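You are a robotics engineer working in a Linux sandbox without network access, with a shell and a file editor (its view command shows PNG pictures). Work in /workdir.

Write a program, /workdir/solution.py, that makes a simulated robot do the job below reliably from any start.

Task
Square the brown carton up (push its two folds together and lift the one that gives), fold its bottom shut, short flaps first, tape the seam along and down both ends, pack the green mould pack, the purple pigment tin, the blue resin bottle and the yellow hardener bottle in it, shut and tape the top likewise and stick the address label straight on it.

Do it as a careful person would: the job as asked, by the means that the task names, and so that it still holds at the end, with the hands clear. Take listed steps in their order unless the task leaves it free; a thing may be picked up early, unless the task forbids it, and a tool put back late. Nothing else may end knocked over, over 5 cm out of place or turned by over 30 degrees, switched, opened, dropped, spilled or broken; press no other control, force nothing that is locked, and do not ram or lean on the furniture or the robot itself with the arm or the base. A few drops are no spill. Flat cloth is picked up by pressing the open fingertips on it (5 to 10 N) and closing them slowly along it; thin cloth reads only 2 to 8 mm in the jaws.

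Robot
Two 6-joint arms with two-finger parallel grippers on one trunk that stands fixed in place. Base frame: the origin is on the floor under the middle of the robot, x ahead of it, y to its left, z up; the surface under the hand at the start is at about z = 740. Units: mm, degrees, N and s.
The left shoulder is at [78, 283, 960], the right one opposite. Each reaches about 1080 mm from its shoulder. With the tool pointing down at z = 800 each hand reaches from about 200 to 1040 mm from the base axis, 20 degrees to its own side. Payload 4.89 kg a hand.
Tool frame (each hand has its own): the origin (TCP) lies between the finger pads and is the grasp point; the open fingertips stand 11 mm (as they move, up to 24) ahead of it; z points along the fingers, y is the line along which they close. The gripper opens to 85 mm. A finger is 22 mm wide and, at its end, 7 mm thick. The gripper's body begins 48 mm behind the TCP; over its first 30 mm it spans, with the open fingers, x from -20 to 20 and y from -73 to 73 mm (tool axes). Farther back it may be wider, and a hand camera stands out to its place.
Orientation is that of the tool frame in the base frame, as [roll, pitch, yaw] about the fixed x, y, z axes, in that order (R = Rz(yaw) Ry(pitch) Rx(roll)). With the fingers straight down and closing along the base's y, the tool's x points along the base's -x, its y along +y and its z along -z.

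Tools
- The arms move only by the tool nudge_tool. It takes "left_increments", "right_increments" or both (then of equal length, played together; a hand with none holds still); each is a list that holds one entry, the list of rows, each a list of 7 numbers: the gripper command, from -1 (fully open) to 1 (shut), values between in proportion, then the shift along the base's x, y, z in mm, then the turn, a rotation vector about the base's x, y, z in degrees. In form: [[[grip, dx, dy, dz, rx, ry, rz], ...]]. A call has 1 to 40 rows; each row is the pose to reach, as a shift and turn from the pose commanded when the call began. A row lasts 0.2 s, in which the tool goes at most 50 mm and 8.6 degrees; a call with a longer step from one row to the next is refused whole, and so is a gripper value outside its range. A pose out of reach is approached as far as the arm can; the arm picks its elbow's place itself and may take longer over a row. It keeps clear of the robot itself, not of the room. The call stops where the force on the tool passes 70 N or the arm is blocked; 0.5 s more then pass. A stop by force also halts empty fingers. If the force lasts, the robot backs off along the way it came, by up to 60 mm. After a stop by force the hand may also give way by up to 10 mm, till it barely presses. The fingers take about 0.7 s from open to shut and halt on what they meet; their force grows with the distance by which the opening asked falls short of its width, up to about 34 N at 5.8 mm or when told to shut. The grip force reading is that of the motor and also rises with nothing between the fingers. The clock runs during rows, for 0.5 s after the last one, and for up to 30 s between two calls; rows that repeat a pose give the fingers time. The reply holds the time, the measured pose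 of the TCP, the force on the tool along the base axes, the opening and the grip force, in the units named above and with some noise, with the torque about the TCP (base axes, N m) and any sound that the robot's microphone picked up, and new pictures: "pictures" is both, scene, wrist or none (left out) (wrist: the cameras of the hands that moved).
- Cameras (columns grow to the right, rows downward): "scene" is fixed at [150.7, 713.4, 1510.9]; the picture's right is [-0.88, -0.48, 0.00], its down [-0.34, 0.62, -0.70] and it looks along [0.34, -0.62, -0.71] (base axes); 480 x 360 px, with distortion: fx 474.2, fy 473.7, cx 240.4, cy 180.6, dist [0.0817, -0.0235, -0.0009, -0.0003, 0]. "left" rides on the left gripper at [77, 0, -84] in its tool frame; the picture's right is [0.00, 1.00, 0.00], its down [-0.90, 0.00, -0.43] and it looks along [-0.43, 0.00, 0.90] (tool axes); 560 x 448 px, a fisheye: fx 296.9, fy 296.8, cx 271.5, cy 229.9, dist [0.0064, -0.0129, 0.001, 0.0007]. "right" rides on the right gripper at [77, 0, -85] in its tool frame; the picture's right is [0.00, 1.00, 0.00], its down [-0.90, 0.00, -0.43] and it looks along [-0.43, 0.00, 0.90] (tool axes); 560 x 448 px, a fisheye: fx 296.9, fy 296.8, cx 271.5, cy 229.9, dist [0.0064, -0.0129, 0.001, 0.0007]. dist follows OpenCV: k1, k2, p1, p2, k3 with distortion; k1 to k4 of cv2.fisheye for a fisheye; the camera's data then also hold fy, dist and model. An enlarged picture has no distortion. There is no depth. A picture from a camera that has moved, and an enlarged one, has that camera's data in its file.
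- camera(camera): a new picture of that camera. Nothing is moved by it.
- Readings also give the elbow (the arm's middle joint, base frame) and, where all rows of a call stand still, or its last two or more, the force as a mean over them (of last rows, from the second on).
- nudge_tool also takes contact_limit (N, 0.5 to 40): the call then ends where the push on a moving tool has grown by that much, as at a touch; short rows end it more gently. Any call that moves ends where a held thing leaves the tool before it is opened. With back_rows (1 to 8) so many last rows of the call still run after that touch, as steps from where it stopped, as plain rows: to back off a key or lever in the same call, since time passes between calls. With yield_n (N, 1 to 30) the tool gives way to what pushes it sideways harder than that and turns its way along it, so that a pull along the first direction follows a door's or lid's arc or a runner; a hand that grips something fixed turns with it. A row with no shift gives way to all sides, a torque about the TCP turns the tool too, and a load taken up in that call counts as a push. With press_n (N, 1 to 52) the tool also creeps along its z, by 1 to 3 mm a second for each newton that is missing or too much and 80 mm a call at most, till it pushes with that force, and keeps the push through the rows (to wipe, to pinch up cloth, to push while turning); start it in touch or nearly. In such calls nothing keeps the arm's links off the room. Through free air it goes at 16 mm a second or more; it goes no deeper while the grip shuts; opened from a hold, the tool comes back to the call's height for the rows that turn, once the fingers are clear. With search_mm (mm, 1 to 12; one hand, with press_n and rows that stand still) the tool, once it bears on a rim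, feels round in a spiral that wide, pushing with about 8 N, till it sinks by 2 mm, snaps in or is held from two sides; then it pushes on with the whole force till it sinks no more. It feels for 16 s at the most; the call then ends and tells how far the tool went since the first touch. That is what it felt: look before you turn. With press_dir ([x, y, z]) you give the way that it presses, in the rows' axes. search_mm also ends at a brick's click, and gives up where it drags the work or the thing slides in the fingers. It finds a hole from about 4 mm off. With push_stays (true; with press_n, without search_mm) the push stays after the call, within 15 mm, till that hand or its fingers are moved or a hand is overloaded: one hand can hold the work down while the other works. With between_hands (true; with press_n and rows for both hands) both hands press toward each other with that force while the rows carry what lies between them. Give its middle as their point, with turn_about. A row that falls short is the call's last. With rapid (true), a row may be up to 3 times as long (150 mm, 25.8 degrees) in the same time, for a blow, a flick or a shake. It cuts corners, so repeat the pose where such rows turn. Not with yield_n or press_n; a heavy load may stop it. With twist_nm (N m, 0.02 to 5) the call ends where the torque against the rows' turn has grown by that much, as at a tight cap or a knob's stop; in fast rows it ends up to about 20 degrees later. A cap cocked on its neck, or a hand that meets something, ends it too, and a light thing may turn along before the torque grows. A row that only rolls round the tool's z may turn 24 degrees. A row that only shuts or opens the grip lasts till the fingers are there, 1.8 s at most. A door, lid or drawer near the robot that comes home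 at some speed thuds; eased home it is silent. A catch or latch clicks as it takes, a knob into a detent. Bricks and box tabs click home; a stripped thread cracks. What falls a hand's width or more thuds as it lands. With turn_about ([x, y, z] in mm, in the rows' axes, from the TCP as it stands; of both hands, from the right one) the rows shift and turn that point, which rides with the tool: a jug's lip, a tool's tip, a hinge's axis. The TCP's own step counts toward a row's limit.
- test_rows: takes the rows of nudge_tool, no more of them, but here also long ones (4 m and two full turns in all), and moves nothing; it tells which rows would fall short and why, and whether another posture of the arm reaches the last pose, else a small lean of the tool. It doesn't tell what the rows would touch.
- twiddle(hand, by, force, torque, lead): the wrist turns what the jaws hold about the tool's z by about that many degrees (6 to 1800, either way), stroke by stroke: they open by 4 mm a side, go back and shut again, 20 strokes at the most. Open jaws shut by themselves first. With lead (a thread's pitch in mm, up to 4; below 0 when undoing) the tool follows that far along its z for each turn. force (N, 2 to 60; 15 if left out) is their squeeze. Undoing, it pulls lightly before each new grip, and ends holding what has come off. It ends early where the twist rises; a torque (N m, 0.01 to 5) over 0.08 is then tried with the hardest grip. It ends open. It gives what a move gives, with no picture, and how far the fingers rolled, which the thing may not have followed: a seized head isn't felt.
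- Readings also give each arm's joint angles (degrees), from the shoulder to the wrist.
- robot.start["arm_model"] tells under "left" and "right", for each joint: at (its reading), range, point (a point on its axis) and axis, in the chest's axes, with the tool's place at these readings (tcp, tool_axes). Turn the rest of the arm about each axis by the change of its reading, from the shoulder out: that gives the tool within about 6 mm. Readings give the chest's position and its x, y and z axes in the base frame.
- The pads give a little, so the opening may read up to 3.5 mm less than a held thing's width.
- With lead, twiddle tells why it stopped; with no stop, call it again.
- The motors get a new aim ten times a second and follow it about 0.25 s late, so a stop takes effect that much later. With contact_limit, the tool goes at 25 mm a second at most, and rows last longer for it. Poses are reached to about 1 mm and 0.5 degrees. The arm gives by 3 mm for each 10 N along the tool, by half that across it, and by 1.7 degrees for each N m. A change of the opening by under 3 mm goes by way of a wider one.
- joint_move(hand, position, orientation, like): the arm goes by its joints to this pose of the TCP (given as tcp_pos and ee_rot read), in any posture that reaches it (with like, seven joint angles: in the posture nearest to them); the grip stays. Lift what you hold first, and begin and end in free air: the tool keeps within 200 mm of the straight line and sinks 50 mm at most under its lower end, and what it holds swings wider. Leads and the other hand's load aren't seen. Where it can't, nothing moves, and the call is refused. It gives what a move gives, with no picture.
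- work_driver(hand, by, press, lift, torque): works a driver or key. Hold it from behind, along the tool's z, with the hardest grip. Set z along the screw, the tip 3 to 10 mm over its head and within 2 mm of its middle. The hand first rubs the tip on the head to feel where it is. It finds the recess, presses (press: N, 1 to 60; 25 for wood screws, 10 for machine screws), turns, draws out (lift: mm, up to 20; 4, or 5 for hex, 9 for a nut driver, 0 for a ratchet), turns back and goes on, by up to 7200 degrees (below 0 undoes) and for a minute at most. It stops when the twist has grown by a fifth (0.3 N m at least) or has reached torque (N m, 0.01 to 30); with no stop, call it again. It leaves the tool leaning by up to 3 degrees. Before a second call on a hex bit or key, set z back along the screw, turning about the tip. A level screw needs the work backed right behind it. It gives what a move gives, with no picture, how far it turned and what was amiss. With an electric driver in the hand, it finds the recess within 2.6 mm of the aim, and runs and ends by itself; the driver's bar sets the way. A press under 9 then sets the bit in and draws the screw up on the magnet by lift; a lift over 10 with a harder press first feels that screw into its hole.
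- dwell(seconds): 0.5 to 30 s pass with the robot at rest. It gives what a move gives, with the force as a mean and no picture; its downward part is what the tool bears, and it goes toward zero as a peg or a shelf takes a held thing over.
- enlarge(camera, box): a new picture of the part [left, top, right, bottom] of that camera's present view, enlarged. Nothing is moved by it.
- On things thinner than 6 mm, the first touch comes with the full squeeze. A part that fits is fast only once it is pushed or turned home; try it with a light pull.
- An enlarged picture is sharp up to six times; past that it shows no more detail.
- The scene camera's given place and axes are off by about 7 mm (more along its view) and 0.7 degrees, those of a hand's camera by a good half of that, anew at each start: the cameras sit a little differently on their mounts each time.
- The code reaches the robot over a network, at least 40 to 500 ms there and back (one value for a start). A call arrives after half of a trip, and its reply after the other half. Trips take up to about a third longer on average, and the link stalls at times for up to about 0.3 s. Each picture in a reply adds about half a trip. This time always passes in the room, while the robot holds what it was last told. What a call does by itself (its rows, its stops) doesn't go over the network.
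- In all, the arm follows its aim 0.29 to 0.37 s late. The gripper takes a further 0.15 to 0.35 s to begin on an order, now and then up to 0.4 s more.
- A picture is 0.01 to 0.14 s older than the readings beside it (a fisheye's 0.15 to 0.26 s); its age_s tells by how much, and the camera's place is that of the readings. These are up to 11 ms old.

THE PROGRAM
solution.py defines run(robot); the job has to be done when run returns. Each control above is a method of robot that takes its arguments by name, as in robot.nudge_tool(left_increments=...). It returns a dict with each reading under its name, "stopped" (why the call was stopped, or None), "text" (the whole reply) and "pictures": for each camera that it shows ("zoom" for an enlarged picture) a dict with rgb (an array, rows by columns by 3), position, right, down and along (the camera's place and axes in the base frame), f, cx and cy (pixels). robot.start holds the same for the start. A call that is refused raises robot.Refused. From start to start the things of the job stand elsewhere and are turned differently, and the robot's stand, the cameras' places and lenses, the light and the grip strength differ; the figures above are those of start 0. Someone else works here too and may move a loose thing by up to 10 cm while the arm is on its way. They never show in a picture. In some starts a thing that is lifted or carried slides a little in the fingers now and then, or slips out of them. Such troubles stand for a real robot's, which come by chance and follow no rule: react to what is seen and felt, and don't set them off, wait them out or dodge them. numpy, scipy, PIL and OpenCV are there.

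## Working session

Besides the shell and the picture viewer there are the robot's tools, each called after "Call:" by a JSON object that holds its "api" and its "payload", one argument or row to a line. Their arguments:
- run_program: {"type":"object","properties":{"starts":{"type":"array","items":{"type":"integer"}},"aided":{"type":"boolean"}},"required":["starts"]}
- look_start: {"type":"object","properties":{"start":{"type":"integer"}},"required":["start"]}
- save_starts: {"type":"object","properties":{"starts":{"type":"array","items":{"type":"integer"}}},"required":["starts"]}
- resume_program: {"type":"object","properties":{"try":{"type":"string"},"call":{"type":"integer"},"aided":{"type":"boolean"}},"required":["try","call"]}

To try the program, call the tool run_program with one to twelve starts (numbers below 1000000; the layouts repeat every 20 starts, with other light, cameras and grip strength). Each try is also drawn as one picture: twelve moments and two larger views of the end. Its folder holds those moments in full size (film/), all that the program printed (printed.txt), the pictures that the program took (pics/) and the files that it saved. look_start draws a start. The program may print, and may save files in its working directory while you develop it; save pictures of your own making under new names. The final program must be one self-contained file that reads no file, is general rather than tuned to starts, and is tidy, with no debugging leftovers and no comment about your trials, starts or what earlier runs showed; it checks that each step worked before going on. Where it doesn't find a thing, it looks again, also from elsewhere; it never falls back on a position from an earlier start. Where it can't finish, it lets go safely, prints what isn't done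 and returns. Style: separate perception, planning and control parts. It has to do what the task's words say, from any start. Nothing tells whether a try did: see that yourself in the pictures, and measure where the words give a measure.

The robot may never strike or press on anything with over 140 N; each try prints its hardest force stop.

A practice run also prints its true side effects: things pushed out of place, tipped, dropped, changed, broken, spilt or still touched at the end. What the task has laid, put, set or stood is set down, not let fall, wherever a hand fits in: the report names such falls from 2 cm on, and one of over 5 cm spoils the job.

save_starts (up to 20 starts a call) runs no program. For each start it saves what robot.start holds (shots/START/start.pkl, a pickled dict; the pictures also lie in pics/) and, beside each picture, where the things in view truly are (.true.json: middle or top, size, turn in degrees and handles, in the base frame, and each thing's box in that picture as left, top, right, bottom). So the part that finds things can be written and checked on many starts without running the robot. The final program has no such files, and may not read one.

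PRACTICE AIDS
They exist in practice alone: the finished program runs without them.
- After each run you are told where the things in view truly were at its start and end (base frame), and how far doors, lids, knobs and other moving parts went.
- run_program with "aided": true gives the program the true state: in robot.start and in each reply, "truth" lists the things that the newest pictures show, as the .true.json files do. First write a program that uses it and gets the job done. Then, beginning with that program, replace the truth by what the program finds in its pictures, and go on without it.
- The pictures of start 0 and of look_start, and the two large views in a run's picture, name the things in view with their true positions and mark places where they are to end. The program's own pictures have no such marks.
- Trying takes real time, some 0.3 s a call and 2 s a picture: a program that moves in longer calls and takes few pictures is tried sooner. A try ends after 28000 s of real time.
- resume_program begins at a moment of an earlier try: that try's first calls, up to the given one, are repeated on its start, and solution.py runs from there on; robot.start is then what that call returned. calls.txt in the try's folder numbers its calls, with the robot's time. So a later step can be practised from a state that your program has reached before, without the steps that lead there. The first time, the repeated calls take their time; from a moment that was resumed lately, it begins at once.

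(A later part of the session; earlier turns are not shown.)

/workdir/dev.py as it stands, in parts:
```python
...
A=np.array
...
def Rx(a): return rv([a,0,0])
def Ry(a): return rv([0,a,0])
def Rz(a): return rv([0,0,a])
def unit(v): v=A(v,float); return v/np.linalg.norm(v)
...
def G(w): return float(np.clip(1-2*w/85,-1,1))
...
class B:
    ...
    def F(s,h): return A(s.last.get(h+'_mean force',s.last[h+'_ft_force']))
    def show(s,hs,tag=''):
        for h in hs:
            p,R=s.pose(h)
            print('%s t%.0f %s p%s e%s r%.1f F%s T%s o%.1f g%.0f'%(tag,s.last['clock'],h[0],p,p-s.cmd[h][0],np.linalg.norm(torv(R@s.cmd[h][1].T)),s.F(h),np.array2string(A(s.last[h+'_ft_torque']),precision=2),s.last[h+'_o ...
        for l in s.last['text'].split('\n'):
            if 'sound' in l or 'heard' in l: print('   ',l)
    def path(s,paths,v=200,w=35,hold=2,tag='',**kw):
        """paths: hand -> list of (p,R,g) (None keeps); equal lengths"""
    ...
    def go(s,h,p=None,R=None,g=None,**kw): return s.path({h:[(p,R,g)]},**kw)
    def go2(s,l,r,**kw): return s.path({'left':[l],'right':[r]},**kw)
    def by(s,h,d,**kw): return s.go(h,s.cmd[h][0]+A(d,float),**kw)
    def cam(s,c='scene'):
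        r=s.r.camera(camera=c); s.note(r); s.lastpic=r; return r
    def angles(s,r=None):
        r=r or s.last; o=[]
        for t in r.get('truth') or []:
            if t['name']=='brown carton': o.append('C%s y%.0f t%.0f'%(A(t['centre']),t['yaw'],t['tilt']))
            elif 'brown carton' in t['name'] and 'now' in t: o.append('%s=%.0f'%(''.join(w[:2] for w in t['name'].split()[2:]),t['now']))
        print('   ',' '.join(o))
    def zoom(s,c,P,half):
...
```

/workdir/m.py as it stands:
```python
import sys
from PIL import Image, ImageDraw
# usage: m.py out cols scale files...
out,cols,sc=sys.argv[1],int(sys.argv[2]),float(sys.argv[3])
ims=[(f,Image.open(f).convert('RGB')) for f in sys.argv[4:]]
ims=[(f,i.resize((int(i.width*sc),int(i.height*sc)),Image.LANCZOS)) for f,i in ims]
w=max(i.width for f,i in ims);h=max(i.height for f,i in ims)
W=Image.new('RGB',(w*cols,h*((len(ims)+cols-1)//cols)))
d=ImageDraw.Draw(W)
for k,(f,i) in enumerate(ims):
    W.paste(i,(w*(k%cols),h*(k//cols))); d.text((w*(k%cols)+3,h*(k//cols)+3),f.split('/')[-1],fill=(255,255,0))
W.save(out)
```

Call:
{"api": "resume_program", "payload": {
  "try": "006_start9",
  "call": 12,
  "aided": true
}}

```text
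start 9: the program ran to its end; ended at 36 s after 15 calls; force stops 0; side effects: parcel is still touched; parcel right is still touched; parcel back is still touched; parcel left is still touched; picture: runs/007_start9/film.png
truly, at the start (base frame, mm): brown carton middle [401.0, 133.0, 742.0], turned -125.0 degrees; green mould pack middle [342.0, -155.0, 761.0], turned 23.0 degrees; brown carton inside top [364.0, 159.0, 808.0], turned -125.0 degrees; purple pigment tin middle [227.0, -192.0, 756.0], turned -87.0 degrees; blue resin bottle middle [565.0, 61.0, 780.0], turned 60.0 degrees; yellow hardener bottle middle [471.0, -91.0, 775.0], turned -114.0 degrees; address label middle [561.0, -178.0, 815.0], turned -77.0 degrees; red tape gun middle [411.0, 333.0, 769.0], turned 0.0 degrees; label feeder middle [639.0, -160.0, 808.0], turned -77.0 degrees; carton leaflet middle [744.0, 185.0, 873.0], turned -81.0 degrees; red cottage roof middle [532.0, -288.0, 771.0], turned -90.0 degrees; brown carton left wall middle [418.0, 158.0, 748.0], turned to 2.0 degrees (shut 90.0, open 0.0); upper cottage storey middle [435.0, -258.0, 767.0], turned -110.0 degrees; brown carton left bottom flap middle [352.0, 203.0, 748.0], turned to 0.0 degrees (shut 90.0, open 0.0); brown carton left top flap middle [483.0, 112.0, 748.0], turned to 0.0 degrees (shut 90.0, open 0.0); brown carton front bottom flap middle [332.0, 181.0, 742.0], turned to 0.0 degrees (shut 90.0, open 0.0)
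truly, at the end (base frame, mm): brown carton middle [412.0, 148.0, 743.0], turned -125.0 degrees; green mould pack middle [342.0, -155.0, 761.0], turned 23.0 degrees; brown carton inside top [375.0, 173.0, 810.0], turned -125.0 degrees; purple pigment tin middle [227.0, -192.0, 756.0], turned -87.0 degrees; blue resin bottle middle [565.0, 61.0, 780.0], turned 60.0 degrees; yellow hardener bottle middle [471.0, -91.0, 775.0], turned -114.0 degrees; address label middle [561.0, -178.0, 815.0], turned -77.0 degrees; brown carton left wall middle [429.0, 172.0, 750.0], turned to 2.0 degrees (shut 90.0, open 0.0); brown carton right wall middle [319.0, 17.0, 743.0], turned to 2.0 degrees (shut 90.0, open 0.0); brown carton back wall middle [336.0, 42.0, 750.0], turned to 178.0 degrees (shut 90.0, open 0.0); red tape gun middle [411.0, 333.0, 769.0], turned 0.0 degrees; brown carton left bottom flap middle [364.0, 218.0, 750.0], turned to 0.0 degrees (shut 90.0, open 0.0); brown carton left top flap middle [494.0, 126.0, 750.0], turned to 0.0 degrees (shut 90.0, open 0.0); brown carton right top flap middle [384.0, -29.0, 743.0], turned to -0.0 degrees (shut 90.0, open 0.0); brown carton right bottom flap middle [254.0, 64.0, 743.0], turned to -0.0 degrees (shut 90.0, open 0.0); brown carton back top flap middle [405.0, -7.0, 750.0], turned to 0.0 degrees (shut 90.0, open 0.0)
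truly, parts that move: brown carton left wall turns from 90 (shut) to 0 (open) degrees: 2 at the start, 2 to 2 on the way, 2 at the end; brown carton left bottom flap turns from 90 (shut) to 0 (open) degrees: 0 at the start, 0 to 0 on the way, 0 at the end; brown carton left top flap turns from 90 (shut) to 0 (open) degrees: 0 at the start, 0 to 0 on the way, 0 at the end; brown carton front bottom flap turns from 90 (shut) to 0 (open) degrees: 0 at the start, 0 to 0 on the way, 0 at the end; brown carton right wall turns from 90 (shut) to 0 (open) degrees: 2 at the start, 2 to 2 on the way, 2 at the end; brown carton back wall turns from 90 (shut) to 0 (open) degrees: 178 at the start, 178 to 178 on the way, 178 at the end; brown carton right bottom flap turns from 90 (shut) to 0 (open) degrees: -0 at the start, -0 to -0 on the way, -0 at the end; brown carton right top flap turns from 90 (shut) to 0 (open) degrees: -0 at the start, -0 to -0 on the way, -0 at the end
 t24 r p[269.3 -55.2 764.7] e[-2.6 -3.3 -0.2] r0.3 F[ -7.6 -11.3   0.7] T[-0.29  0.14 -0.01] o30.0 g0 
 t25 r p[269.6 -54.3 764.1] e[-4.  -4.8 -0.8] r0.5 F[-10.8 -15.    3. ] T[-0.27  0.18 -0.01] o30.0 g0 
 t26 r p[270.4 -52.4 764.4] e[-5.  -5.4 -0.5] r0.8 F[-12.4 -18.9   2.1] T[-0.33  0.24 -0.04] o30.0 g0 
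    C[407. 141. 743.] y-125 t0 lewa=2 bawa=178 letofl=0 lebofl=0 batofl=0 babofl=0 frtofl=0 frbofl=0
 t28 r p[271.4 -51.2 764. ] e[-5.7 -6.6 -0.9] r1.1 F[-15.2 -22.6   3.1] T[-0.43  0.26 -0.07] o30.0 g0 
 t30 r p[271.9 -50.2 764.1] e[-6.9 -8.1 -0.8] r1.3 F[-16.2 -24.6   1.9] T[-0.5   0.3  -0.07] o30.0 g0 
 t31 r p[272.8 -48.9 763.9] e[-7.7 -9.2 -1. ] r1.6 F[-19.  -28.3   3.2] T[-0.62  0.38 -0.1 ] o30.0 g0 
    C[410. 144. 743.] y-125 t1 lewa=2 bawa=178 letofl=0 lebofl=0 ribofl=-0 batofl=0 babofl=0 frtofl=0
 t32 r p[273.7 -47.2 764. ] e[ -8.5 -10.   -0.9] r1.9 F[-21.3 -32.5   2.7] T[-0.65  0.43 -0.15] o30.0 g1 
 t34 r p[274.1 -45.9 764. ] e[ -9.9 -11.2  -0.9] r2.3 F[-23.4 -35.7   2.9] T[-0.71  0.48 -0.17] o30.0 g0 
 t35 r p[274.6 -45.  764. ] e[-11.1 -12.7  -0.9] r2.7 F[-27.2 -40.4   7.6] T[-0.86  0.56 -0.18] o30.0 g0 
    C[412. 147. 743.] y-125 t1 lewa=2 bawa=178 lebofl=0 letofl=0 ribofl=-0 batofl=0 babofl=0 frbofl=0
    C[412. 147. 743.] y-125 t1 lewa=2 bawa=178 lebofl=0 letofl=0 ribofl=-0 batofl=0 babofl=0 frbofl=0
38.66985201835632
```

```bash
cd /workdir; cat > solution.py <<'E'
import sys; sys.path.insert(0,'/workdir')
from dev import *
def run(robot):
    b=B(robot); b.verbose=False
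    t=b.truth['brown carton']; C=A(t['centre'],float); C[2]=740; Q=Rz(t['yaw']+90)  # local: x=v(top), y=-u(left)
    W=lambda x,y,z: C+Q@A([x,y,z],float)
    def look(h,cam,at,up):
        al=unit(at-cam); r=unit(np.cross(al,up)); d=np.cross(al,r)
        R=np.column_stack([r,d,al])@A([[0,1,0],[-.903,0,-.43],[-.43,0,.903]])
        return cam-R@A([77,0,-84.]),R
    b.go('right',[450,-350,1100])
    p,R=look('left',W(-190,95,130),W(-50,95,60),A([0,0,-1.]))
    R=Q@Ry(-30)@D
    b.go('left',W(-150,95,200),R)
    b.go('left',W(-150,95,45),R,pictures='wrist'); b.zoom('left',W(-112,95,5),40);b.zoom('left',W(-50,95,5),35)
    b.go('left',W(-150,65,45),R); b.zoom('left',W(-112,-35,5),45)
    b.go('left',W(-150,125,45),R); b.zoom('left',W(-80,95,5),45)
    b.go('left',W(-150,125,150),R)
    b.go('left',W(0,150,150),Q@Rz(-90)@D)
    b.go('left',W(-50,135,40),Q@Rz(-90)@D); b.zoom('left',W(-50,95,5),40)
    b.go('left',W(0,150,250),Q@Rz(-90)@D)
    b.go('right',W(0,-260,150),Q@Rz(90)@D)
    b.go('right',W(-50,-250,40),Q@Rz(90)@D); b.zoom('right',W(-50,-225,5),40)
    print(time.time()-b.t0)
E
```

```text
(no output)
```

Call:
{"api": "run_program", "payload": {
  "starts": [5],
  "aided": true
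}}

```text
start 5: the program ran to its end; ended at 24 s after 17 calls; force stops 0; side effects: none; picture: runs/008_start5/film.png
truly, at the start (base frame, mm): brown carton middle [495.0, 154.0, 742.0], turned -84.0 degrees; green mould pack middle [448.0, -148.0, 761.0], turned -98.0 degrees; brown carton inside top [450.0, 149.0, 808.0], turned -84.0 degrees; purple pigment tin middle [358.0, -38.0, 756.0], turned 113.0 degrees; blue resin bottle middle [700.0, 83.0, 780.0], turned 147.0 degrees; yellow hardener bottle middle [586.0, -111.0, 775.0], turned 102.0 degrees; address label middle [680.0, -104.0, 815.0], turned -96.0 degrees; red tape gun middle [590.0, 364.0, 769.0], turned -3.0 degrees; upper cottage storey middle [535.0, -208.0, 767.0], turned -110.0 degrees; brown carton left wall middle [492.0, 183.0, 748.0], turned to 2.0 degrees (shut 90.0, open 0.0); brown carton left top flap middle [571.0, 192.0, 748.0], turned to 0.0 degrees (shut 90.0, open 0.0); red cottage roof middle [632.0, -238.0, 771.0], turned -90.0 degrees; brown carton left bottom flap middle [412.0, 175.0, 748.0], turned to 0.0 degrees (shut 90.0, open 0.0); label feeder middle [759.0, -113.0, 808.0], turned -96.0 degrees; brown carton front top flap middle [578.0, 163.0, 742.0], turned to 0.0 degrees (shut 90.0, open 0.0); lower cottage storey middle [457.0, -253.0, 763.0], turned -75.0 degrees
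truly, at the end (base frame, mm): brown carton middle [495.0, 154.0, 742.0], turned -84.0 degrees; green mould pack middle [448.0, -148.0, 761.0], turned -98.0 degrees; brown carton inside top [450.0, 149.0, 808.0], turned -84.0 degrees; purple pigment tin middle [358.0, -38.0, 756.0], turned 113.0 degrees; blue resin bottle middle [700.0, 83.0, 780.0], turned 147.0 degrees; yellow hardener bottle middle [586.0, -111.0, 775.0], turned 102.0 degrees; address label middle [680.0, -104.0, 815.0], turned -96.0 degrees; brown carton right bottom flap middle [433.0, -14.0, 744.0], turned to -0.0 degrees (shut 90.0, open 0.0); brown carton right wall middle [512.0, -6.0, 744.0], turned to 2.0 degrees (shut 90.0, open 0.0); upper cottage storey middle [535.0, -208.0, 767.0], turned -110.0 degrees; brown carton back bottom flap middle [426.0, 15.0, 750.0], turned to 0.0 degrees (shut 90.0, open 0.0); red turret top middle [382.0, -193.0, 754.0], turned -90.0 degrees; brown carton back wall middle [509.0, 24.0, 750.0], turned to 178.0 degrees (shut 90.0, open 0.0); lower cottage storey middle [457.0, -253.0, 763.0], turned -75.0 degrees; brown carton right top flap middle [592.0, 3.0, 744.0], turned to -0.0 degrees (shut 90.0, open 0.0); brown carton back top flap middle [592.0, 33.0, 750.0], turned to 0.0 degrees (shut 90.0, open 0.0)
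truly, parts that move: brown carton left wall turns from 90 (shut) to 0 (open) degrees: 2 at the start, 2 to 2 on the way, 2 at the end; brown carton left top flap turns from 90 (shut) to 0 (open) degrees: 0 at the start, 0 to 0 on the way, 0 at the end; brown carton left bottom flap turns from 90 (shut) to 0 (open) degrees: 0 at the start, 0 to 0 on the way, 0 at the end; brown carton front top flap turns from 90 (shut) to 0 (open) degrees: 0 at the start, 0 to 0 on the way, 0 at the end; brown carton front bottom flap turns from 90 (shut) to 0 (open) degrees: 0 at the start, 0 to 0 on the way, 0 at the end; brown carton back bottom flap turns from 90 (shut) to 0 (open) degrees: 0 at the start, 0 to 0 on the way, 0 at the end; brown carton back wall turns from 90 (shut) to 0 (open) degrees: 178 at the start, 178 to 178 on the way, 178 at the end; brown carton right bottom flap turns from 90 (shut) to 0 (open) degrees: -0 at the start, -0 to -0 on the way, -0 at the end
43.104588985443115
```

```bash
cd /workdir; python3 m.py v/a.png 3 1 $(ls runs/008_start5/pics/*zoom.png)
```

```text
(no output)
```

View /workdir/v/a.png

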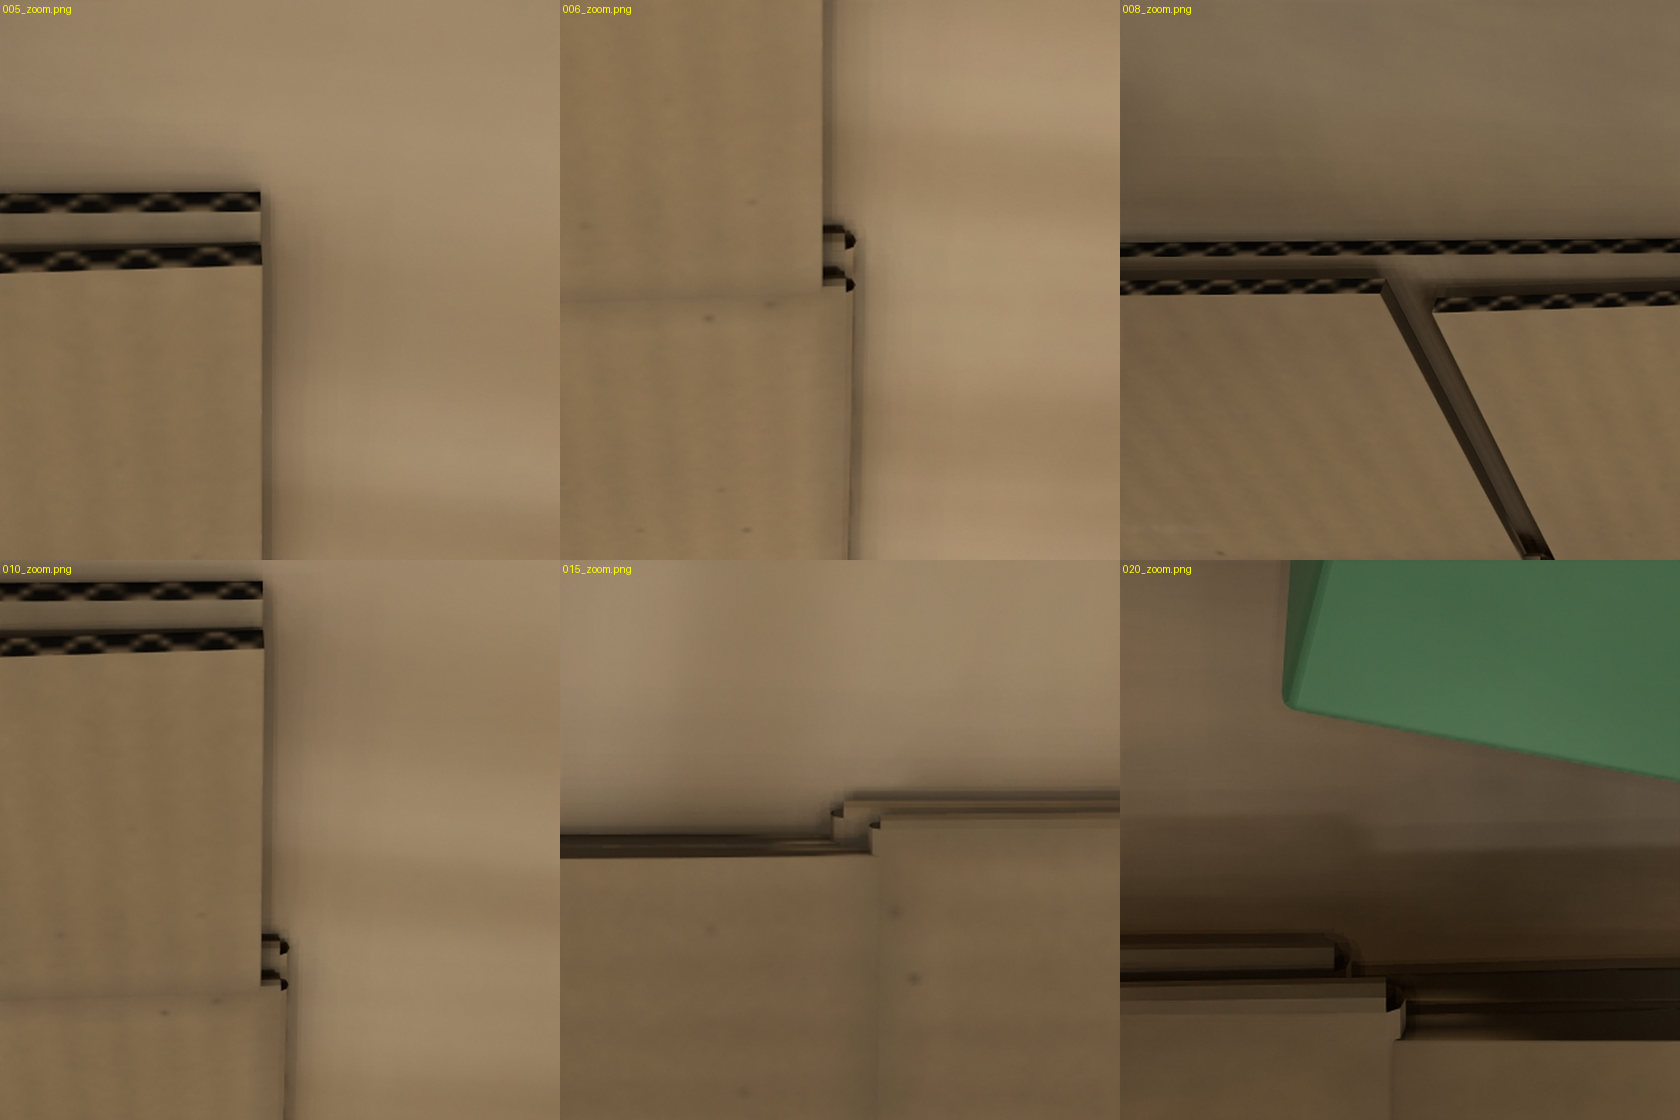

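```bash
cd /workdir; cat > solution.py <<'E'
import sys; sys.path.insert(0,'/workdir')
from dev import *
def run(robot):
    b=B(robot); b.verbose=False
    t=b.truth['brown carton']; C=A(t['centre'],float); C[2]=740; Q=Rz(t['yaw']+90)  # local: x=v(top), y=-u(left)
    W=lambda x,y,z: C+Q@A([x,y,z],float)
    RL=Q@Rx(-9)@Rz(-90)@D; RR=Q@Rx(20)@Rz(90)@D
    tip=lambda P,R: P-R@A([-11,0,23.])
    g=G(30)
    b.go2((tip(W(0,108,150),RL),RL,g),(tip(W(0,-238,150),RR),RR,g))
    b.go2((tip(W(0,108,12),RL),RL,g),(tip(W(0,-238,16),RR),RR,g))
    b.by('left',[0,0,-25],contact_limit=3,v=15,tag='tl'); b.show(['left']); pl=b.cmd['left'][0]
    b.by('left',[0,0,1.5])
    b.by('right',[0,0,-25],contact_limit=3,v=15); b.show(['right']); pr=b.cmd['right'][0]
    print('edge heights',(pl+RL@A([-11,0,23.]))[2],(pr+RR@A([-11,0,23.]))[2])
    y=Q@A([0,1.,0]); z=A([0,0,1.])
    for hl,hr in [(1,1),(1,3),(2.5,2),(1,5)]:
        b.go2((pl+z*hl,None,None),(pr+z*hr,None,None),v=50)
        b.go2((pl+z*hl-y*11,None,None),(pr+z*hr+y*11,None,None),v=40)
        b.go2((pl+z*hl-y*22,None,None),(pr+z*hr+y*22,None,None),v=20); b.show(H,'sq')
        b.go2((pl+z*hl-y*22,None,None),(pr+z*(hr+15)+y*23,None,None),v=20); b.show(H,'lift')
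        b.angles(b.cam())
        if np.linalg.norm(b.F('right'))<10: break
        b.go2((pl+z*hl-y*22,None,None),(pr+z*hr+y*22,None,None),v=30,hold=0)
    print(time.time()-b.t0)
E
```

```text
(no output)
```

Call:
{"api": "run_program", "payload": {
  "starts": [9],
  "aided": true
}}

```text
start 9: the program ran to its end; ended at 44 s after 28 calls; force stops 0; side effects: none; picture: runs/009_start9/film.png
truly, at the start (base frame, mm): brown carton middle [401.0, 133.0, 742.0], turned -125.0 degrees; green mould pack middle [342.0, -155.0, 761.0], turned 23.0 degrees; brown carton inside top [364.0, 159.0, 808.0], turned -125.0 degrees; purple pigment tin middle [227.0, -192.0, 756.0], turned -87.0 degrees; blue resin bottle middle [565.0, 61.0, 780.0], turned 60.0 degrees; yellow hardener bottle middle [471.0, -91.0, 775.0], turned -114.0 degrees; address label middle [561.0, -178.0, 815.0], turned -77.0 degrees; red tape gun middle [411.0, 333.0, 769.0], turned 0.0 degrees; label feeder middle [639.0, -160.0, 808.0], turned -77.0 degrees; carton leaflet middle [744.0, 185.0, 873.0], turned -81.0 degrees; red cottage roof middle [532.0, -288.0, 771.0], turned -90.0 degrees; brown carton left wall middle [418.0, 158.0, 748.0], turned to 2.0 degrees (shut 90.0, open 0.0); upper cottage storey middle [435.0, -258.0, 767.0], turned -110.0 degrees; brown carton left bottom flap middle [352.0, 203.0, 748.0], turned to 0.0 degrees (shut 90.0, open 0.0); brown carton left top flap middle [483.0, 112.0, 748.0], turned to 0.0 degrees (shut 90.0, open 0.0); brown carton front bottom flap middle [332.0, 181.0, 742.0], turned to 0.0 degrees (shut 90.0, open 0.0)
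truly, at the end (base frame, mm): brown carton middle [395.0, 127.0, 742.0], turned -125.0 degrees; green mould pack middle [342.0, -155.0, 761.0], turned 23.0 degrees; brown carton inside top [358.0, 152.0, 808.0], turned -125.0 degrees; purple pigment tin middle [227.0, -192.0, 756.0], turned -87.0 degrees; blue resin bottle middle [565.0, 61.0, 780.0], turned 60.0 degrees; yellow hardener bottle middle [471.0, -91.0, 775.0], turned -114.0 degrees; address label middle [561.0, -178.0, 815.0], turned -77.0 degrees; brown carton right wall middle [304.0, -5.0, 744.0], turned to 2.0 degrees (shut 90.0, open 0.0); brown carton left wall middle [412.0, 152.0, 748.0], turned to 2.0 degrees (shut 90.0, open 0.0); brown carton back wall middle [321.0, 20.0, 750.0], turned to 178.0 degrees (shut 90.0, open 0.0); brown carton left top flap middle [478.0, 106.0, 748.0], turned to 0.0 degrees (shut 90.0, open 0.0); brown carton right bottom flap middle [238.0, 41.0, 744.0], turned to -0.0 degrees (shut 90.0, open 0.0); brown carton right top flap middle [370.0, -50.0, 744.0], turned to -0.0 degrees (shut 90.0, open 0.0); brown carton left bottom flap middle [347.0, 197.0, 748.0], turned to 0.0 degrees (shut 90.0, open 0.0); red tape gun middle [411.0, 333.0, 769.0], turned 0.0 degrees; brown carton back bottom flap middle [252.0, 68.0, 750.0], turned to 0.0 degrees (shut 90.0, open 0.0)
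truly, parts that move: brown carton left wall turns from 90 (shut) to 0 (open) degrees: 2 at the start, 2 to 8 on the way, 2 at the end; brown carton left bottom flap turns from 90 (shut) to 0 (open) degrees: 0 at the start, 0 to 0 on the way, 0 at the end; brown carton left top flap turns from 90 (shut) to 0 (open) degrees: 0 at the start, 0 to 0 on the way, 0 at the end; brown carton front bottom flap turns from 90 (shut) to 0 (open) degrees: 0 at the start, 0 to 0.1 on the way, 0.1 at the end; brown carton right wall turns from 90 (shut) to 0 (open) degrees: 2 at the start, 2 to 8 on the way, 2 at the end; brown carton back wall turns from 90 (shut) to 0 (open) degrees: 178 at the start, 172 to 178 on the way, 178 at the end; brown carton right bottom flap turns from 90 (shut) to 0 (open) degrees: -0 at the start, -0 to -0 on the way, -0 at the end; brown carton right top flap turns from 90 (shut) to 0 (open) degrees: -0 at the start, -0 to -0 on the way, -0 at the end
e force on the tool changed by as much as was asked; the commanded pose now lies on the row's line, as far along as the tool got
 t12 r p[253.  -78.9 765.9] e[0. 0. 0.] r0.0 F[0.5 0.  0.3] T[ 0.01 -0.01  0.  ] o29.6 g0 STOP stopped in row 5 (right hand): the force on the tool changed by as much as was asked; the commanded pose now lies on the row's line, as far along as the tool got
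edge heights 743.9039472817543 748.0492912985064
sq t16 l p[463.4 221.  767.3] e[4.4 5.3 1.4] r1.1 F[11.1 16.1  1.1] T[ 0.34 -0.22 -0.1 ] o29.4 g0 
sq t16 r p[261.1 -65.8 766.5] e[-4.5 -4.9 -0.4] r1.0 F[-11.1 -16.    1.4] T[-0.28  0.19 -0.02] o29.8 g0 
lift t18 l p[463.2 220.6 766.8] e[4.2 4.9 0.9] r1.1 F[11.7 16.3 -1.2] T[ 0.34 -0.23 -0.09] o29.4 g0 
lift t18 r p[260.9 -65.2 780.4] e[-5.3 -5.1 -1.5] r1.1 F[-11.1 -16.3   0.6] T[-0.3   0.18 -0.01] o29.8 g1 
    C[400. 132. 742.] y-125 t0 lewa=8 letofl=0 lebofl=0 bawa=172 ritofl=-0 frtofl=0 frbofl=0 babofl=0
sq t25 l p[463.3 220.5 767.4] e[4.3 4.8 1.5] r1.1 F[11.3 16.1  1.3] T[ 0.34 -0.22 -0.03] o29.4 g0 
sq t25 r p[261.2 -66.1 768.7] e[-4.4 -5.2 -0.2] r1.1 F[-10.9 -16.9   2.4] T[-0.27  0.14 -0.01] o30.0 g0 
lift t27 l p[463.1 221.1 766.6] e[4.1 5.4 0.7] r1.3 F[11.7 17.2 -1.5] T[ 0.4  -0.25 -0.06] o29.4 g0 
lift t27 r p[261.7 -65.3 782.1] e[-4.5 -5.2 -1.8] r1.2 F[-12.  -17.3   1. ] T[-0.33  0.2  -0.03] o30.0 g0 
    C[400. 133. 746.] y-125 t2 lewa=2 letofl=0 lebofl=0 bawa=178 ritofl=-0 frtofl=0 frbofl=0 babofl=0
sq t34 l p[464.2 221.  767.7] e[5.2 5.3 0.3] r1.2 F[11.2 15.8  1.8] T[ 0.36 -0.17 -0.15] o29.4 g0 
sq t34 r p[261.  -64.8 767.4] e[-4.6 -3.9 -0.5] r1.0 F[-10.1 -16.4   2.3] T[-0.25  0.13 -0.03] o29.9 g0 
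lift t36 l p[463.7 220.7 766.6] e[ 4.7  5.  -0.8] r1.2 F[11.5 16.6 -1.5] T[ 0.39 -0.2  -0.1 ] o29.4 g0 
lift t36 r p[261.3 -64.9 780.8] e[-4.9 -4.8 -2.1] r1.2 F[-11.4 -16.7   0.5] T[-0.33  0.21 -0.06] o29.9 g0 
    C[400. 133. 746.] y-125 t2 lewa=2 letofl=0 bawa=178 lebofl=0 ritofl=-0 frtofl=0 frbofl=0 batofl=0
sq t42 l p[461.7 218.  766.7] e[2.7 2.3 0.8] r0.4 F[5.2 8.3 3.1] T[ 0.15 -0.11 -0.07] o29.4 g0 
sq t42 r p[265.  -62.  772.4] e[-0.6 -1.1  1.5] r0.2 F[-4.  -5.1  4.7] T[-0.07  0.06 -0.01] o30.1 g1 
lift t44 l p[458.9 215.7 765.6] e[-0.1  0.  -0.3] r0.0 F[0.3 0.1 0.2] T[-0.03  0.   -0.02] o29.4 g0 
lift t44 r p[265.5 -60.3 786.4] e[-0.7 -0.2  0.5] r0.0 F[ 0.3 -0.1  0.3] T[0.05 0.   0.01] o30.1 g0 
    C[395. 127. 742.] y-125 t0 lewa=2 bawa=178 letofl=0 ritofl=-0 lebofl=0 babofl=0 batofl=0 frtofl=0
70.75221180915833
```

```bash
cd /workdir
cat > solution.py <<'E'
import sys; sys.path.insert(0,'/workdir')
from dev import *
def run(robot):
    b=B(robot); b.verbose=False
    t=b.truth['brown carton']; C=A(t['centre'],float); C[2]=740; Q=Rz(t['yaw']+90)  # local: x=v(top), y=-u(left)
    W=lambda x,y,z: C+Q@A([x,y,z],float)
    RL=Q@Rx(-9)@Rz(-90)@D; RR=Q@Rx(20)@Rz(90)@D
    tip=lambda P,R: P-R@A([-11,0,23.])
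    g=G(30)
    b.go2((tip(W(0,108,150),RL),RL,g),(tip(W(0,-238,150),RR),RR,g))
    b.go2((tip(W(0,108,10),RL),RL,g),(tip(W(0,-238,14),RR),RR,g))
    b.by('left',[0,0,-25],contact_limit=3,v=15,tag='tl'); b.show(['left']); pl=b.cmd['left'][0]
    b.by('right',[0,0,-25],contact_limit=3,v=15); b.show(['right']); pr=b.cmd['right'][0]
    y=Q@A([0,1.,0]); z=A([0,0,1.])
    hl=hr=0.5
    b.go2((pl+z*hl-y*11,None,None),(pr+z*hr+y*11,None,None),v=40)
    b.go2((pl+z*hl-y*24,None,None),(pr+z*hr+y*24,None,None),v=20); b.show(H,'sq')
    b.go2((pl+z*hl-y*24,None,None),(pr+z*(hr+15)+y*25,None,None),v=20); b.show(H,'lift')
    def Rp(th,sh=0,lo=0,tilt=20):
        R=Q@Rx(tilt)@Rz(90)@D
        return (tip(W(0,-95-sh-130*np.cos(np.radians(th))-3.5*np.sin(np.radians(th)),6+130*np.sin(np.radians(th))+3-lo),R),R,None)
    def Lp(sh=0,tilt=9):
        R=Q@Rx(-tilt)@Rz(-90)@D
        return (tip(W(0,96-sh,1.5+22*np.sin(np.radians(tilt))),R),R,None)
    P=Rp(20); b.go2((pl+z*hl-y*20,None,None),(P[0]+y*6,P[1],None),v=40); b.show(H,'20')
    P=Rp(30); b.go2((pl+z*hl-y*16,None,None),(P[0]+y*2,P[1],None),v=40); b.show(H,'30'); b.angles(b.cam())
    for th in (45,60):
        b.go2(Lp(),Rp(th),v=60); b.show(H,th)
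    b.angles(b.cam())
    b.go2(Lp(),Rp(75,lo=12),v=60); b.show(H,75)
    b.go2(Lp(20,20),Rp(90,20,lo=20),v=60); b.show(H,90);b.angles(b.cam())
    b.go2(Lp(20,20),Rp(75,20,lo=20),v=60); b.show(H,75);b.angles(b.cam())
    b.go2(Lp(20,20),Rp(60,20,lo=20),v=60); b.show(H,60);b.angles(b.cam())
    print(time.time()-b.t0)
E
```

```text
(no output)
```

Call:
{"api": "run_program", "payload": {
  "starts": [9],
  "aided": true
}}

```text
start 9: the program ran to its end; ended at 31 s after 20 calls; force stops 0; side effects: parcel right is still touched; parcel back is still touched; parcel left is still touched; picture: runs/010_start9/film.png
truly, at the start (base frame, mm): brown carton middle [401.0, 133.0, 742.0], turned -125.0 degrees; green mould pack middle [342.0, -155.0, 761.0], turned 23.0 degrees; brown carton inside top [364.0, 159.0, 808.0], turned -125.0 degrees; purple pigment tin middle [227.0, -192.0, 756.0], turned -87.0 degrees; blue resin bottle middle [565.0, 61.0, 780.0], turned 60.0 degrees; yellow hardener bottle middle [471.0, -91.0, 775.0], turned -114.0 degrees; address label middle [561.0, -178.0, 815.0], turned -77.0 degrees; red tape gun middle [411.0, 333.0, 769.0], turned 0.0 degrees; label feeder middle [639.0, -160.0, 808.0], turned -77.0 degrees; carton leaflet middle [744.0, 185.0, 873.0], turned -81.0 degrees; red cottage roof middle [532.0, -288.0, 771.0], turned -90.0 degrees; brown carton left wall middle [418.0, 158.0, 748.0], turned to 2.0 degrees (shut 90.0, open 0.0); upper cottage storey middle [435.0, -258.0, 767.0], turned -110.0 degrees; brown carton left bottom flap middle [352.0, 203.0, 748.0], turned to 0.0 degrees (shut 90.0, open 0.0); brown carton left top flap middle [483.0, 112.0, 748.0], turned to 0.0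 degrees (shut 90.0, open 0.0); brown carton front bottom flap middle [332.0, 181.0, 742.0], turned to 0.0 degrees (shut 90.0, open 0.0)
truly, at the end (base frame, mm): brown carton middle [392.0, 120.0, 745.0], turned -125.0 degrees; green mould pack middle [342.0, -155.0, 761.0], turned 23.0 degrees; brown carton inside top [354.0, 144.0, 811.0], turned -125.0 degrees; purple pigment tin middle [227.0, -192.0, 756.0], turned -87.0 degrees; blue resin bottle middle [565.0, 61.0, 780.0], turned 60.0 degrees; yellow hardener bottle middle [471.0, -91.0, 775.0], turned -114.0 degrees; address label middle [561.0, -178.0, 815.0], turned -77.0 degrees; brown carton left wall middle [425.0, 168.0, 804.0], turned to 56.2 degrees (shut 90.0, open 0.0); brown carton right wall middle [315.0, 10.0, 795.0], turned to 56.2 degrees (shut 90.0, open 0.0); brown carton left top flap middle [491.0, 123.0, 804.0], turned to 0.0 degrees (shut 90.0, open 0.0); brown carton left bottom flap middle [360.0, 214.0, 804.0], turned to 0.0 degrees (shut 90.0, open 0.0); brown carton back wall middle [348.0, 58.0, 854.0], turned to 123.8 degrees (shut 90.0, open 0.0); brown carton right bottom flap middle [249.0, 56.0, 795.0], turned to -0.0 degrees (shut 90.0, open 0.0); brown carton right top flap middle [381.0, -36.0, 795.0], turned to -0.0 degrees (shut 90.0, open 0.0); red tape gun middle [411.0, 333.0, 769.0], turned 0.0 degrees; brown carton back bottom flap middle [280.0, 106.0, 854.0], turned to 0.0 degrees (shut 90.0, open 0.0)
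truly, parts that move: brown carton left wall turns from 90 (shut) to 0 (open) degrees: 2 at the start, 2 to 90 on the way, 56.2 at the end; brown carton left bottom flap turns from 90 (shut) to 0 (open) degrees: 0 at the start, 0 to 0 on the way, 0 at the end; brown carton left top flap turns from 90 (shut) to 0 (open) degrees: 0 at the start, 0 to 0 on the way, 0 at the end; brown carton front bottom flap turns from 90 (shut) to 0 (open) degrees: 0 at the start, 0 to 0 on the way, 0 at the end; brown carton right wall turns from 90 (shut) to 0 (open) degrees: 2 at the start, 2 to 90 on the way, 56.2 at the end; brown carton back wall turns from 90 (shut) to 0 (open) degrees: 178 at the start, 90 to 178 on the way, 123.8 at the end; brown carton right bottom flap turns from 90 (shut) to 0 (open) degrees: -0 at the start, -0 to -0 on the way, -0 at the end; brown carton right top flap turns from 90 (shut) to 0 (open) degrees: -0 at the start, -0 to -0 on the way, -0 at the end
44 -0.27 -0.06] o29.4 g0 
sq t14 r p[262.4 -65.9 765.8] e[-4.4 -6.6 -0.6] r1.3 F[-13.2 -21.1   5.1] T[-0.39  0.22 -0.02] o29.7 g1 
lift t15 l p[463.2 221.2 766.5] e[5.3 7.2 0.9] r1.5 F[14.9 21.2 -0.9] T[ 0.45 -0.29 -0.09] o29.4 g0 
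lift t15 r p[261.9 -64.5 780.3] e[-5.4 -6.  -1.1] r1.5 F[-14.8 -22.    1.7] T[-0.36  0.22 -0.07] o29.7 g0 
20 t17 l p[463.2 220.9 765.4] e[ 3.   3.6 -0.2] r0.9 F[ 8.5 12.5 -1.5] T[ 0.24 -0.18 -0.04] o29.4 g0 
20 t17 r p[266.  -58.8 811.2] e[-2.8 -2.9 -0.1] r0.6 F[ -8.3 -12.4   3.4] T[-0.16  0.11 -0.04] o29.7 g1 
30 t19 l p[463.6 221.8 764.9] e[ 1.1  1.2 -0.7] r0.3 F[ 3.1  4.7 -0.9] T[ 0.09 -0.07 -0.01] o29.4 g0 
30 t19 r p[270.7 -52.2 831.4] e[-0.9 -0.5 -0.5] r0.2 F[-3.2 -4.3  1.1] T[-0.09  0.07  0.01] o29.7 g0 
    C[399. 132. 744.] y-125 t1 lewa=29 letofl=0 lebofl=0 bawa=151 ritofl=-0 frtofl=0 frbofl=0 batofl=0
45 t21 l p[465.4 224.8 765.8] e[ 1.   1.3 -0.1] r0.2 F[ 3.1  3.7 -2.2] T[ 0.07 -0.04  0.04] o29.4 g0 
45 t21 r p[281.7 -38.1 859. ] e[-0.2 -1.   0.2] r0.2 F[-2.9 -3.5  1.2] T[-0.03  0.02  0.02] o29.7 g0 
60 t23 l p[465.1 224.4 765.7] e[ 0.7  0.9 -0.2] r0.1 F[ 1.9  2.3 -1.8] T[ 0.07 -0.06  0.07] o29.4 g1 
60 t23 r p[297.  -16.4 879.9] e[-0.  -0.9  0.5] r0.1 F[-1.6 -2.4  1.1] T[-0.03  0.05  0.01] o29.7 g0 
    C[401. 134. 747.] y-125 t2 lewa=56 letofl=0 lebofl=0 bawa=124 ritofl=-0 frtofl=0 frbofl=0 batofl=0
75 t25 l p[465.2 224.6 765.9] e[ 0.8  1.1 -0. ] r0.1 F[ 2.6  3.1 -1.5] T[ 0.11 -0.06  0.03] o29.4 g0 
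75 t25 r p[314.1   9.8 885.7] e[-0.7 -0.1  5.3] r0.4 F[-2.9 -5.9 13.7] T[ 0.04 -0.05 -0.03] o30.8 g2 
90 t27 l p[458.6 214.3 767.4] e[3.6 4.1 0.5] r0.3 F[ 9.8 13.7 -0.5] T[-0.09  0.03  0.  ] o29.4 g0 
90 t27 r p[324.2  22.9 891.1] e[ 1.6  1.9 14.2] r1.3 F[-3.9 -4.8 31.5] T[ 0.27 -0.22  0.1 ] o31.1 g5 
    C[392. 120. 746.] y-125 t2 lewa=90 riwa=90 letofl=0 lebofl=0 bawa=90 ritofl=-0 ribofl=-0 batofl=0
75 t29 l p[457.7 213.5 767.4] e[2.7 3.3 0.5] r0.7 F[ 7.3  9.8 -0.4] T[ 0.14 -0.16  0.05] o29.4 g0 
75 t29 r p[304.1  -6.3 884.2] e[ 0.7  0.1 11.8] r1.0 F[-7.  -9.2 30.6] T[ 0.21 -0.13  0.12] o31.1 g5 
    C[392. 120. 745.] y-125 t2 lewa=74 letofl=0 lebofl=0 bawa=106 ritofl=-0 batofl=0 babofl=0 frtofl=0
60 t31 l p[457.7 213.2 767.5] e[2.7 3.  0.6] r0.7 F[ 6.7  9.2 -0.4] T[ 0.13 -0.13 -0.02] o29.4 g0 
60 t31 r p[283.6 -34.2 866.3] e[-2.  -2.4  6.9] r0.4 F[ -9.9 -16.   25.2] T[ 0.06 -0.14  0.03] o31.1 g5 
    C[392. 120. 745.] y-125 t2 lewa=56 letofl=0 lebofl=0 bawa=124 ritofl=-0 babofl=0 batofl=0 frtofl=0
62.82827663421631
```

```bash
cd /workdir; cat runs/010_start9/calls.txt | tr '\n' ';'; cat > solution.py <<'E'
import sys; sys.path.insert(0,'/workdir')
from dev import *
def run(robot):
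    b=B(robot); b.verbose=False
    C=A([401,133,740.]); Q=Rz(-35)
    W=lambda x,y,z: C+Q@A([x,y,z],float)
    tip=lambda P,R: P-R@A([-11,0,23.])
    y=Q@A([0,1.,0]); z=A([0,0,1.])
    def Rp(th,sh=0,r=130,tilt=20,out=0):
        R=Q@Rx(tilt)@Rz(90)@D
        return (tip(W(0,-95-sh-out-r*np.cos(np.radians(th))-3.5*np.sin(np.radians(th)),4+r*np.sin(np.radians(th))),R),R,None)
    def Lp(sh=0,tilt=9):
        R=Q@Rx(-tilt)@Rz(-90)@D
        return (tip(W(0,97-sh,1.5+22*np.sin(np.radians(tilt))),R),R,None)
    b.go2(Lp(),Rp(75,r=134),v=60); b.show(H,75); b.angles(b.cam())
    b.by('right',-y*75,v=80);  b.angles(b.cam())
    b.go('right',*Rp(60,r=115,out=35)); b.angles(b.cam())
    b.go2(Lp(50,25),Rp(70,50,r=115),v=60); b.show(H,70); b.angles(b.cam())
    for th in (90,105,120):
        b.go2(Lp(50,th-70),Rp(th,50,r=115),v=60); b.show(H,th); b.angles(b.cam())
        b.by('right',-y*85,v=80); b.angles(b.cam())
    robot.dwell(seconds=10); b.angles(b.cam())
    print(time.time()-b.t0)
E
```

```text
1 4.8 s nudge_tool;2 6.7 s nudge_tool;3 8.3 s nudge_tool;4 9.9 s nudge_tool;5 11.5 s nudge_tool;6 13.5 s nudge_tool;7 15.4 s nudge_tool;8 17.4 s nudge_tool;9 19.1 s nudge_tool;10 19.3 s camera;11 21.1 s nudge_tool;12 22.9 s nudge_tool;13 23.0 s camera;14 24.8 s nudge_tool;15 27.0 s nudge_tool;16 27.1 s camera;17 29.0 s nudge_tool;18 29.1 s camera;19 30.9 s nudge_tool;20 31.1 s camera;
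```

Call:
{"api": "resume_program", "payload": {
  "try": "010_start9",
  "call": 12,
  "aided": true
}}

```text
start 9: the program ran to its end; ended at 58 s after 22 calls; force stops 0; side effects: none; picture: runs/011_start9/film.png
truly, at the start (base frame, mm): brown carton middle [401.0, 133.0, 742.0], turned -125.0 degrees; green mould pack middle [342.0, -155.0, 761.0], turned 23.0 degrees; brown carton inside top [364.0, 159.0, 808.0], turned -125.0 degrees; purple pigment tin middle [227.0, -192.0, 756.0], turned -87.0 degrees; blue resin bottle middle [565.0, 61.0, 780.0], turned 60.0 degrees; yellow hardener bottle middle [471.0, -91.0, 775.0], turned -114.0 degrees; address label middle [561.0, -178.0, 815.0], turned -77.0 degrees; red tape gun middle [411.0, 333.0, 769.0], turned 0.0 degrees; label feeder middle [639.0, -160.0, 808.0], turned -77.0 degrees; carton leaflet middle [744.0, 185.0, 873.0], turned -81.0 degrees; red cottage roof middle [532.0, -288.0, 771.0], turned -90.0 degrees; brown carton left wall middle [418.0, 158.0, 748.0], turned to 2.0 degrees (shut 90.0, open 0.0); upper cottage storey middle [435.0, -258.0, 767.0], turned -110.0 degrees; brown carton left bottom flap middle [352.0, 203.0, 748.0], turned to 0.0 degrees (shut 90.0, open 0.0); brown carton left top flap middle [483.0, 112.0, 748.0], turned to 0.0 degrees (shut 90.0, open 0.0); brown carton front bottom flap middle [332.0, 181.0, 742.0], turned to 0.0 degrees (shut 90.0, open 0.0)
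truly, at the end (base frame, mm): brown carton middle [376.0, 99.0, 742.0], turned -125.0 degrees; green mould pack middle [342.0, -155.0, 761.0], turned 23.0 degrees; brown carton inside top [339.0, 124.0, 808.0], turned -125.0 degrees; purple pigment tin middle [227.0, -192.0, 756.0], turned -87.0 degrees; blue resin bottle middle [565.0, 61.0, 780.0], turned 60.0 degrees; yellow hardener bottle middle [471.0, -91.0, 775.0], turned -114.0 degrees; address label middle [561.0, -178.0, 815.0], turned -77.0 degrees; brown carton back wall middle [308.0, 1.0, 798.0], turned to 156.2 degrees (shut 90.0, open 0.0); brown carton left wall middle [397.0, 129.0, 772.0], turned to 23.8 degrees (shut 90.0, open 0.0); brown carton right wall middle [287.0, -29.0, 768.0], turned to 23.8 degrees (shut 90.0, open 0.0); brown carton back bottom flap middle [239.0, 49.0, 798.0], turned to 0.1 degrees (shut 90.0, open 0.0); brown carton back top flap middle [377.0, -47.0, 798.0], turned to 0.0 degrees (shut 90.0, open 0.0); brown carton left top flap middle [462.0, 83.0, 772.0], turned to 0.0 degrees (shut 90.0, open 0.0); brown carton left bottom flap middle [331.0, 174.0, 772.0], turned to 0.0 degrees (shut 90.0, open 0.0); brown carton right bottom flap middle [222.0, 17.0, 768.0], turned to -0.0 degrees (shut 90.0, open 0.0); brown carton right top flap middle [353.0, -74.0, 768.0], turned to 0.5 degrees (shut 90.0, open 0.0)
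truly, parts that move: brown carton left wall turns from 90 (shut) to 0 (open) degrees: 2 at the start, 2 to 72.5 on the way, 23.8 at the end; brown carton left bottom flap turns from 90 (shut) to 0 (open) degrees: 0 at the start, 0 to 0 on the way, 0 at the end; brown carton left top flap turns from 90 (shut) to 0 (open) degrees: 0 at the start, 0 to 0 on the way, 0 at the end; brown carton front bottom flap turns from 90 (shut) to 0 (open) degrees: 0 at the start, 0 to 0 on the way, 0 at the end; brown carton right wall turns from 90 (shut) to 0 (open) degrees: 2 at the start, 2 to 72.5 on the way, 23.8 at the end; brown carton back wall turns from 90 (shut) to 0 (open) degrees: 178 at the start, 107.5 to 178 on the way, 156.2 at the end; brown carton right bottom flap turns from 90 (shut) to 0 (open) degrees: -0 at the start, -0 to -0 on the way, -0 at the end; brown carton right top flap turns from 90 (shut) to 0 (open) degrees: -0 at the start, -0 to 0.5 on the way, 0.5 at the end
75 t24 l p[464.9 224.  766.4] e[-0.  -0.3  0.5] r0.0 F[ 1.2  1.7 -1.4] T[ 0.02 -0.02  0.02] o29.4 g0 
75 t24 r p[314.2   9.  891.3] e[-0.  -0.1  0. ] r0.1 F[-1.6 -2.1  1. ] T[0.   0.02 0.01] o30.0 g1 
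    C[400. 133. 746.] y-125 t1 lewa=72 letofl=0 lebofl=0 bawa=108 ritofl=-0 frtofl=0 batofl=0 frbofl=0
    C[400. 132. 742.] y-125 t0 lewa=28 letofl=0 lebofl=0 bawa=152 frtofl=0 frbofl=0 ritofl=-0 batofl=0
    C[400. 132. 742.] y-125 t0 lewa=28 bawa=152 letofl=0 lebofl=0 ritofl=-0 batofl=0 babofl=0 frtofl=0
70 t31 l p[438.9 188.5 767.4] e[-0.4  0.9  0.4] r0.0 F[0.2 0.8 1.9] T[0.03 0.01 0.03] o29.4 g0 
70 t31 r p[283.1 -35.6 869.7] e[ 0.2  0.  -0.2] r0.1 F[-0.1 -0.3  0. ] T[ 0.03 -0.01 -0.02] o29.7 g0 
    C[376. 100. 742.] y-125 t0 lewa=24 bawa=156 letofl=0 lebofl=0 batofl=0 babofl=0 ritofl=0 frtofl=0 frbofl=0
90 t33 l p[437.3 186.4 768.7] e[-1.1 -0.   1.8] r0.2 F[ 0.6 -0.1  3. ] T[0.01 0.03 0.01] o29.4 g1 
90 t33 r p[305.5  -2.6 874.7] e[ 0.1  1.  -2.2] r0.1 F[0.1 0.2 0.1] T[ 0.02  0.   -0.03] o29.7 g0 
    C[376.  99. 742.] y-125 t0 lewa=24 bawa=156 letofl=0 lebofl=0 riwa=24 batofl=0 babofl=0 ritofl=0 ribofl=-0
    C[376.  99. 742.] y-125 t0 lewa=24 letofl=0 lebofl=0 bawa=156 frtofl=0 frbofl=0 ritofl=0 babofl=0 batofl=0
105 t39 l p[439.7 189.8 767.9] e[-1.   0.1  1.3] r0.2 F[ 0.   0.2 -0.3] T[0.   0.01 0.05] o29.4 g0 
105 t39 r p[321.9  21.3 871.9] e[-0.6  0.4 -1. ] r0.1 F[ 0.5  0.2 -0.1] T[-0.01  0.01  0.  ] o29.7 g0 
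    C[376.  99. 742.] y-125 t0 lewa=24 bawa=156 letofl=0 lebofl=0 babofl=0 batofl=0 riwa=24 frtofl=0 frbofl=0
    C[376.  99. 742.] y-125 t0 lewa=24 bawa=156 letofl=0 lebofl=0 babofl=0 batofl=0 ritofl=0 frtofl=0 frbofl=0
120 t44 l p[441.4 191.2 765.7] e[-0.7 -0.5  1. ] r0.1 F[-0.1 -0.4 -0.1] T[0.02 0.01 0.03] o29.4 g0 
120 t44 r p[338.1  45.2 860.8] e[-0.5  1.3 -0.6] r0.1 F[0.3 0.3 0. ] T[-0.03  0.   -0.03] o29.7 g0 
    C[376.  99. 742.] y-125 t0 lewa=24 bawa=156 letofl=0 lebofl=0 babofl=0 batofl=0 riwa=24 frtofl=0 frbofl=0
    C[376.  99. 742.] y-125 t0 bawa=156 lewa=24 riwa=24 babofl=0 batofl=0 letofl=0 lebofl=0 ribofl=-0 ritofl=0
    C[376.  99. 742.] y-125 t0 bawa=156 lewa=24 riwa=24 babofl=0 batofl=0 letofl=0 lebofl=0 ribofl=-0 ritofl=0
63.89816737174988
```

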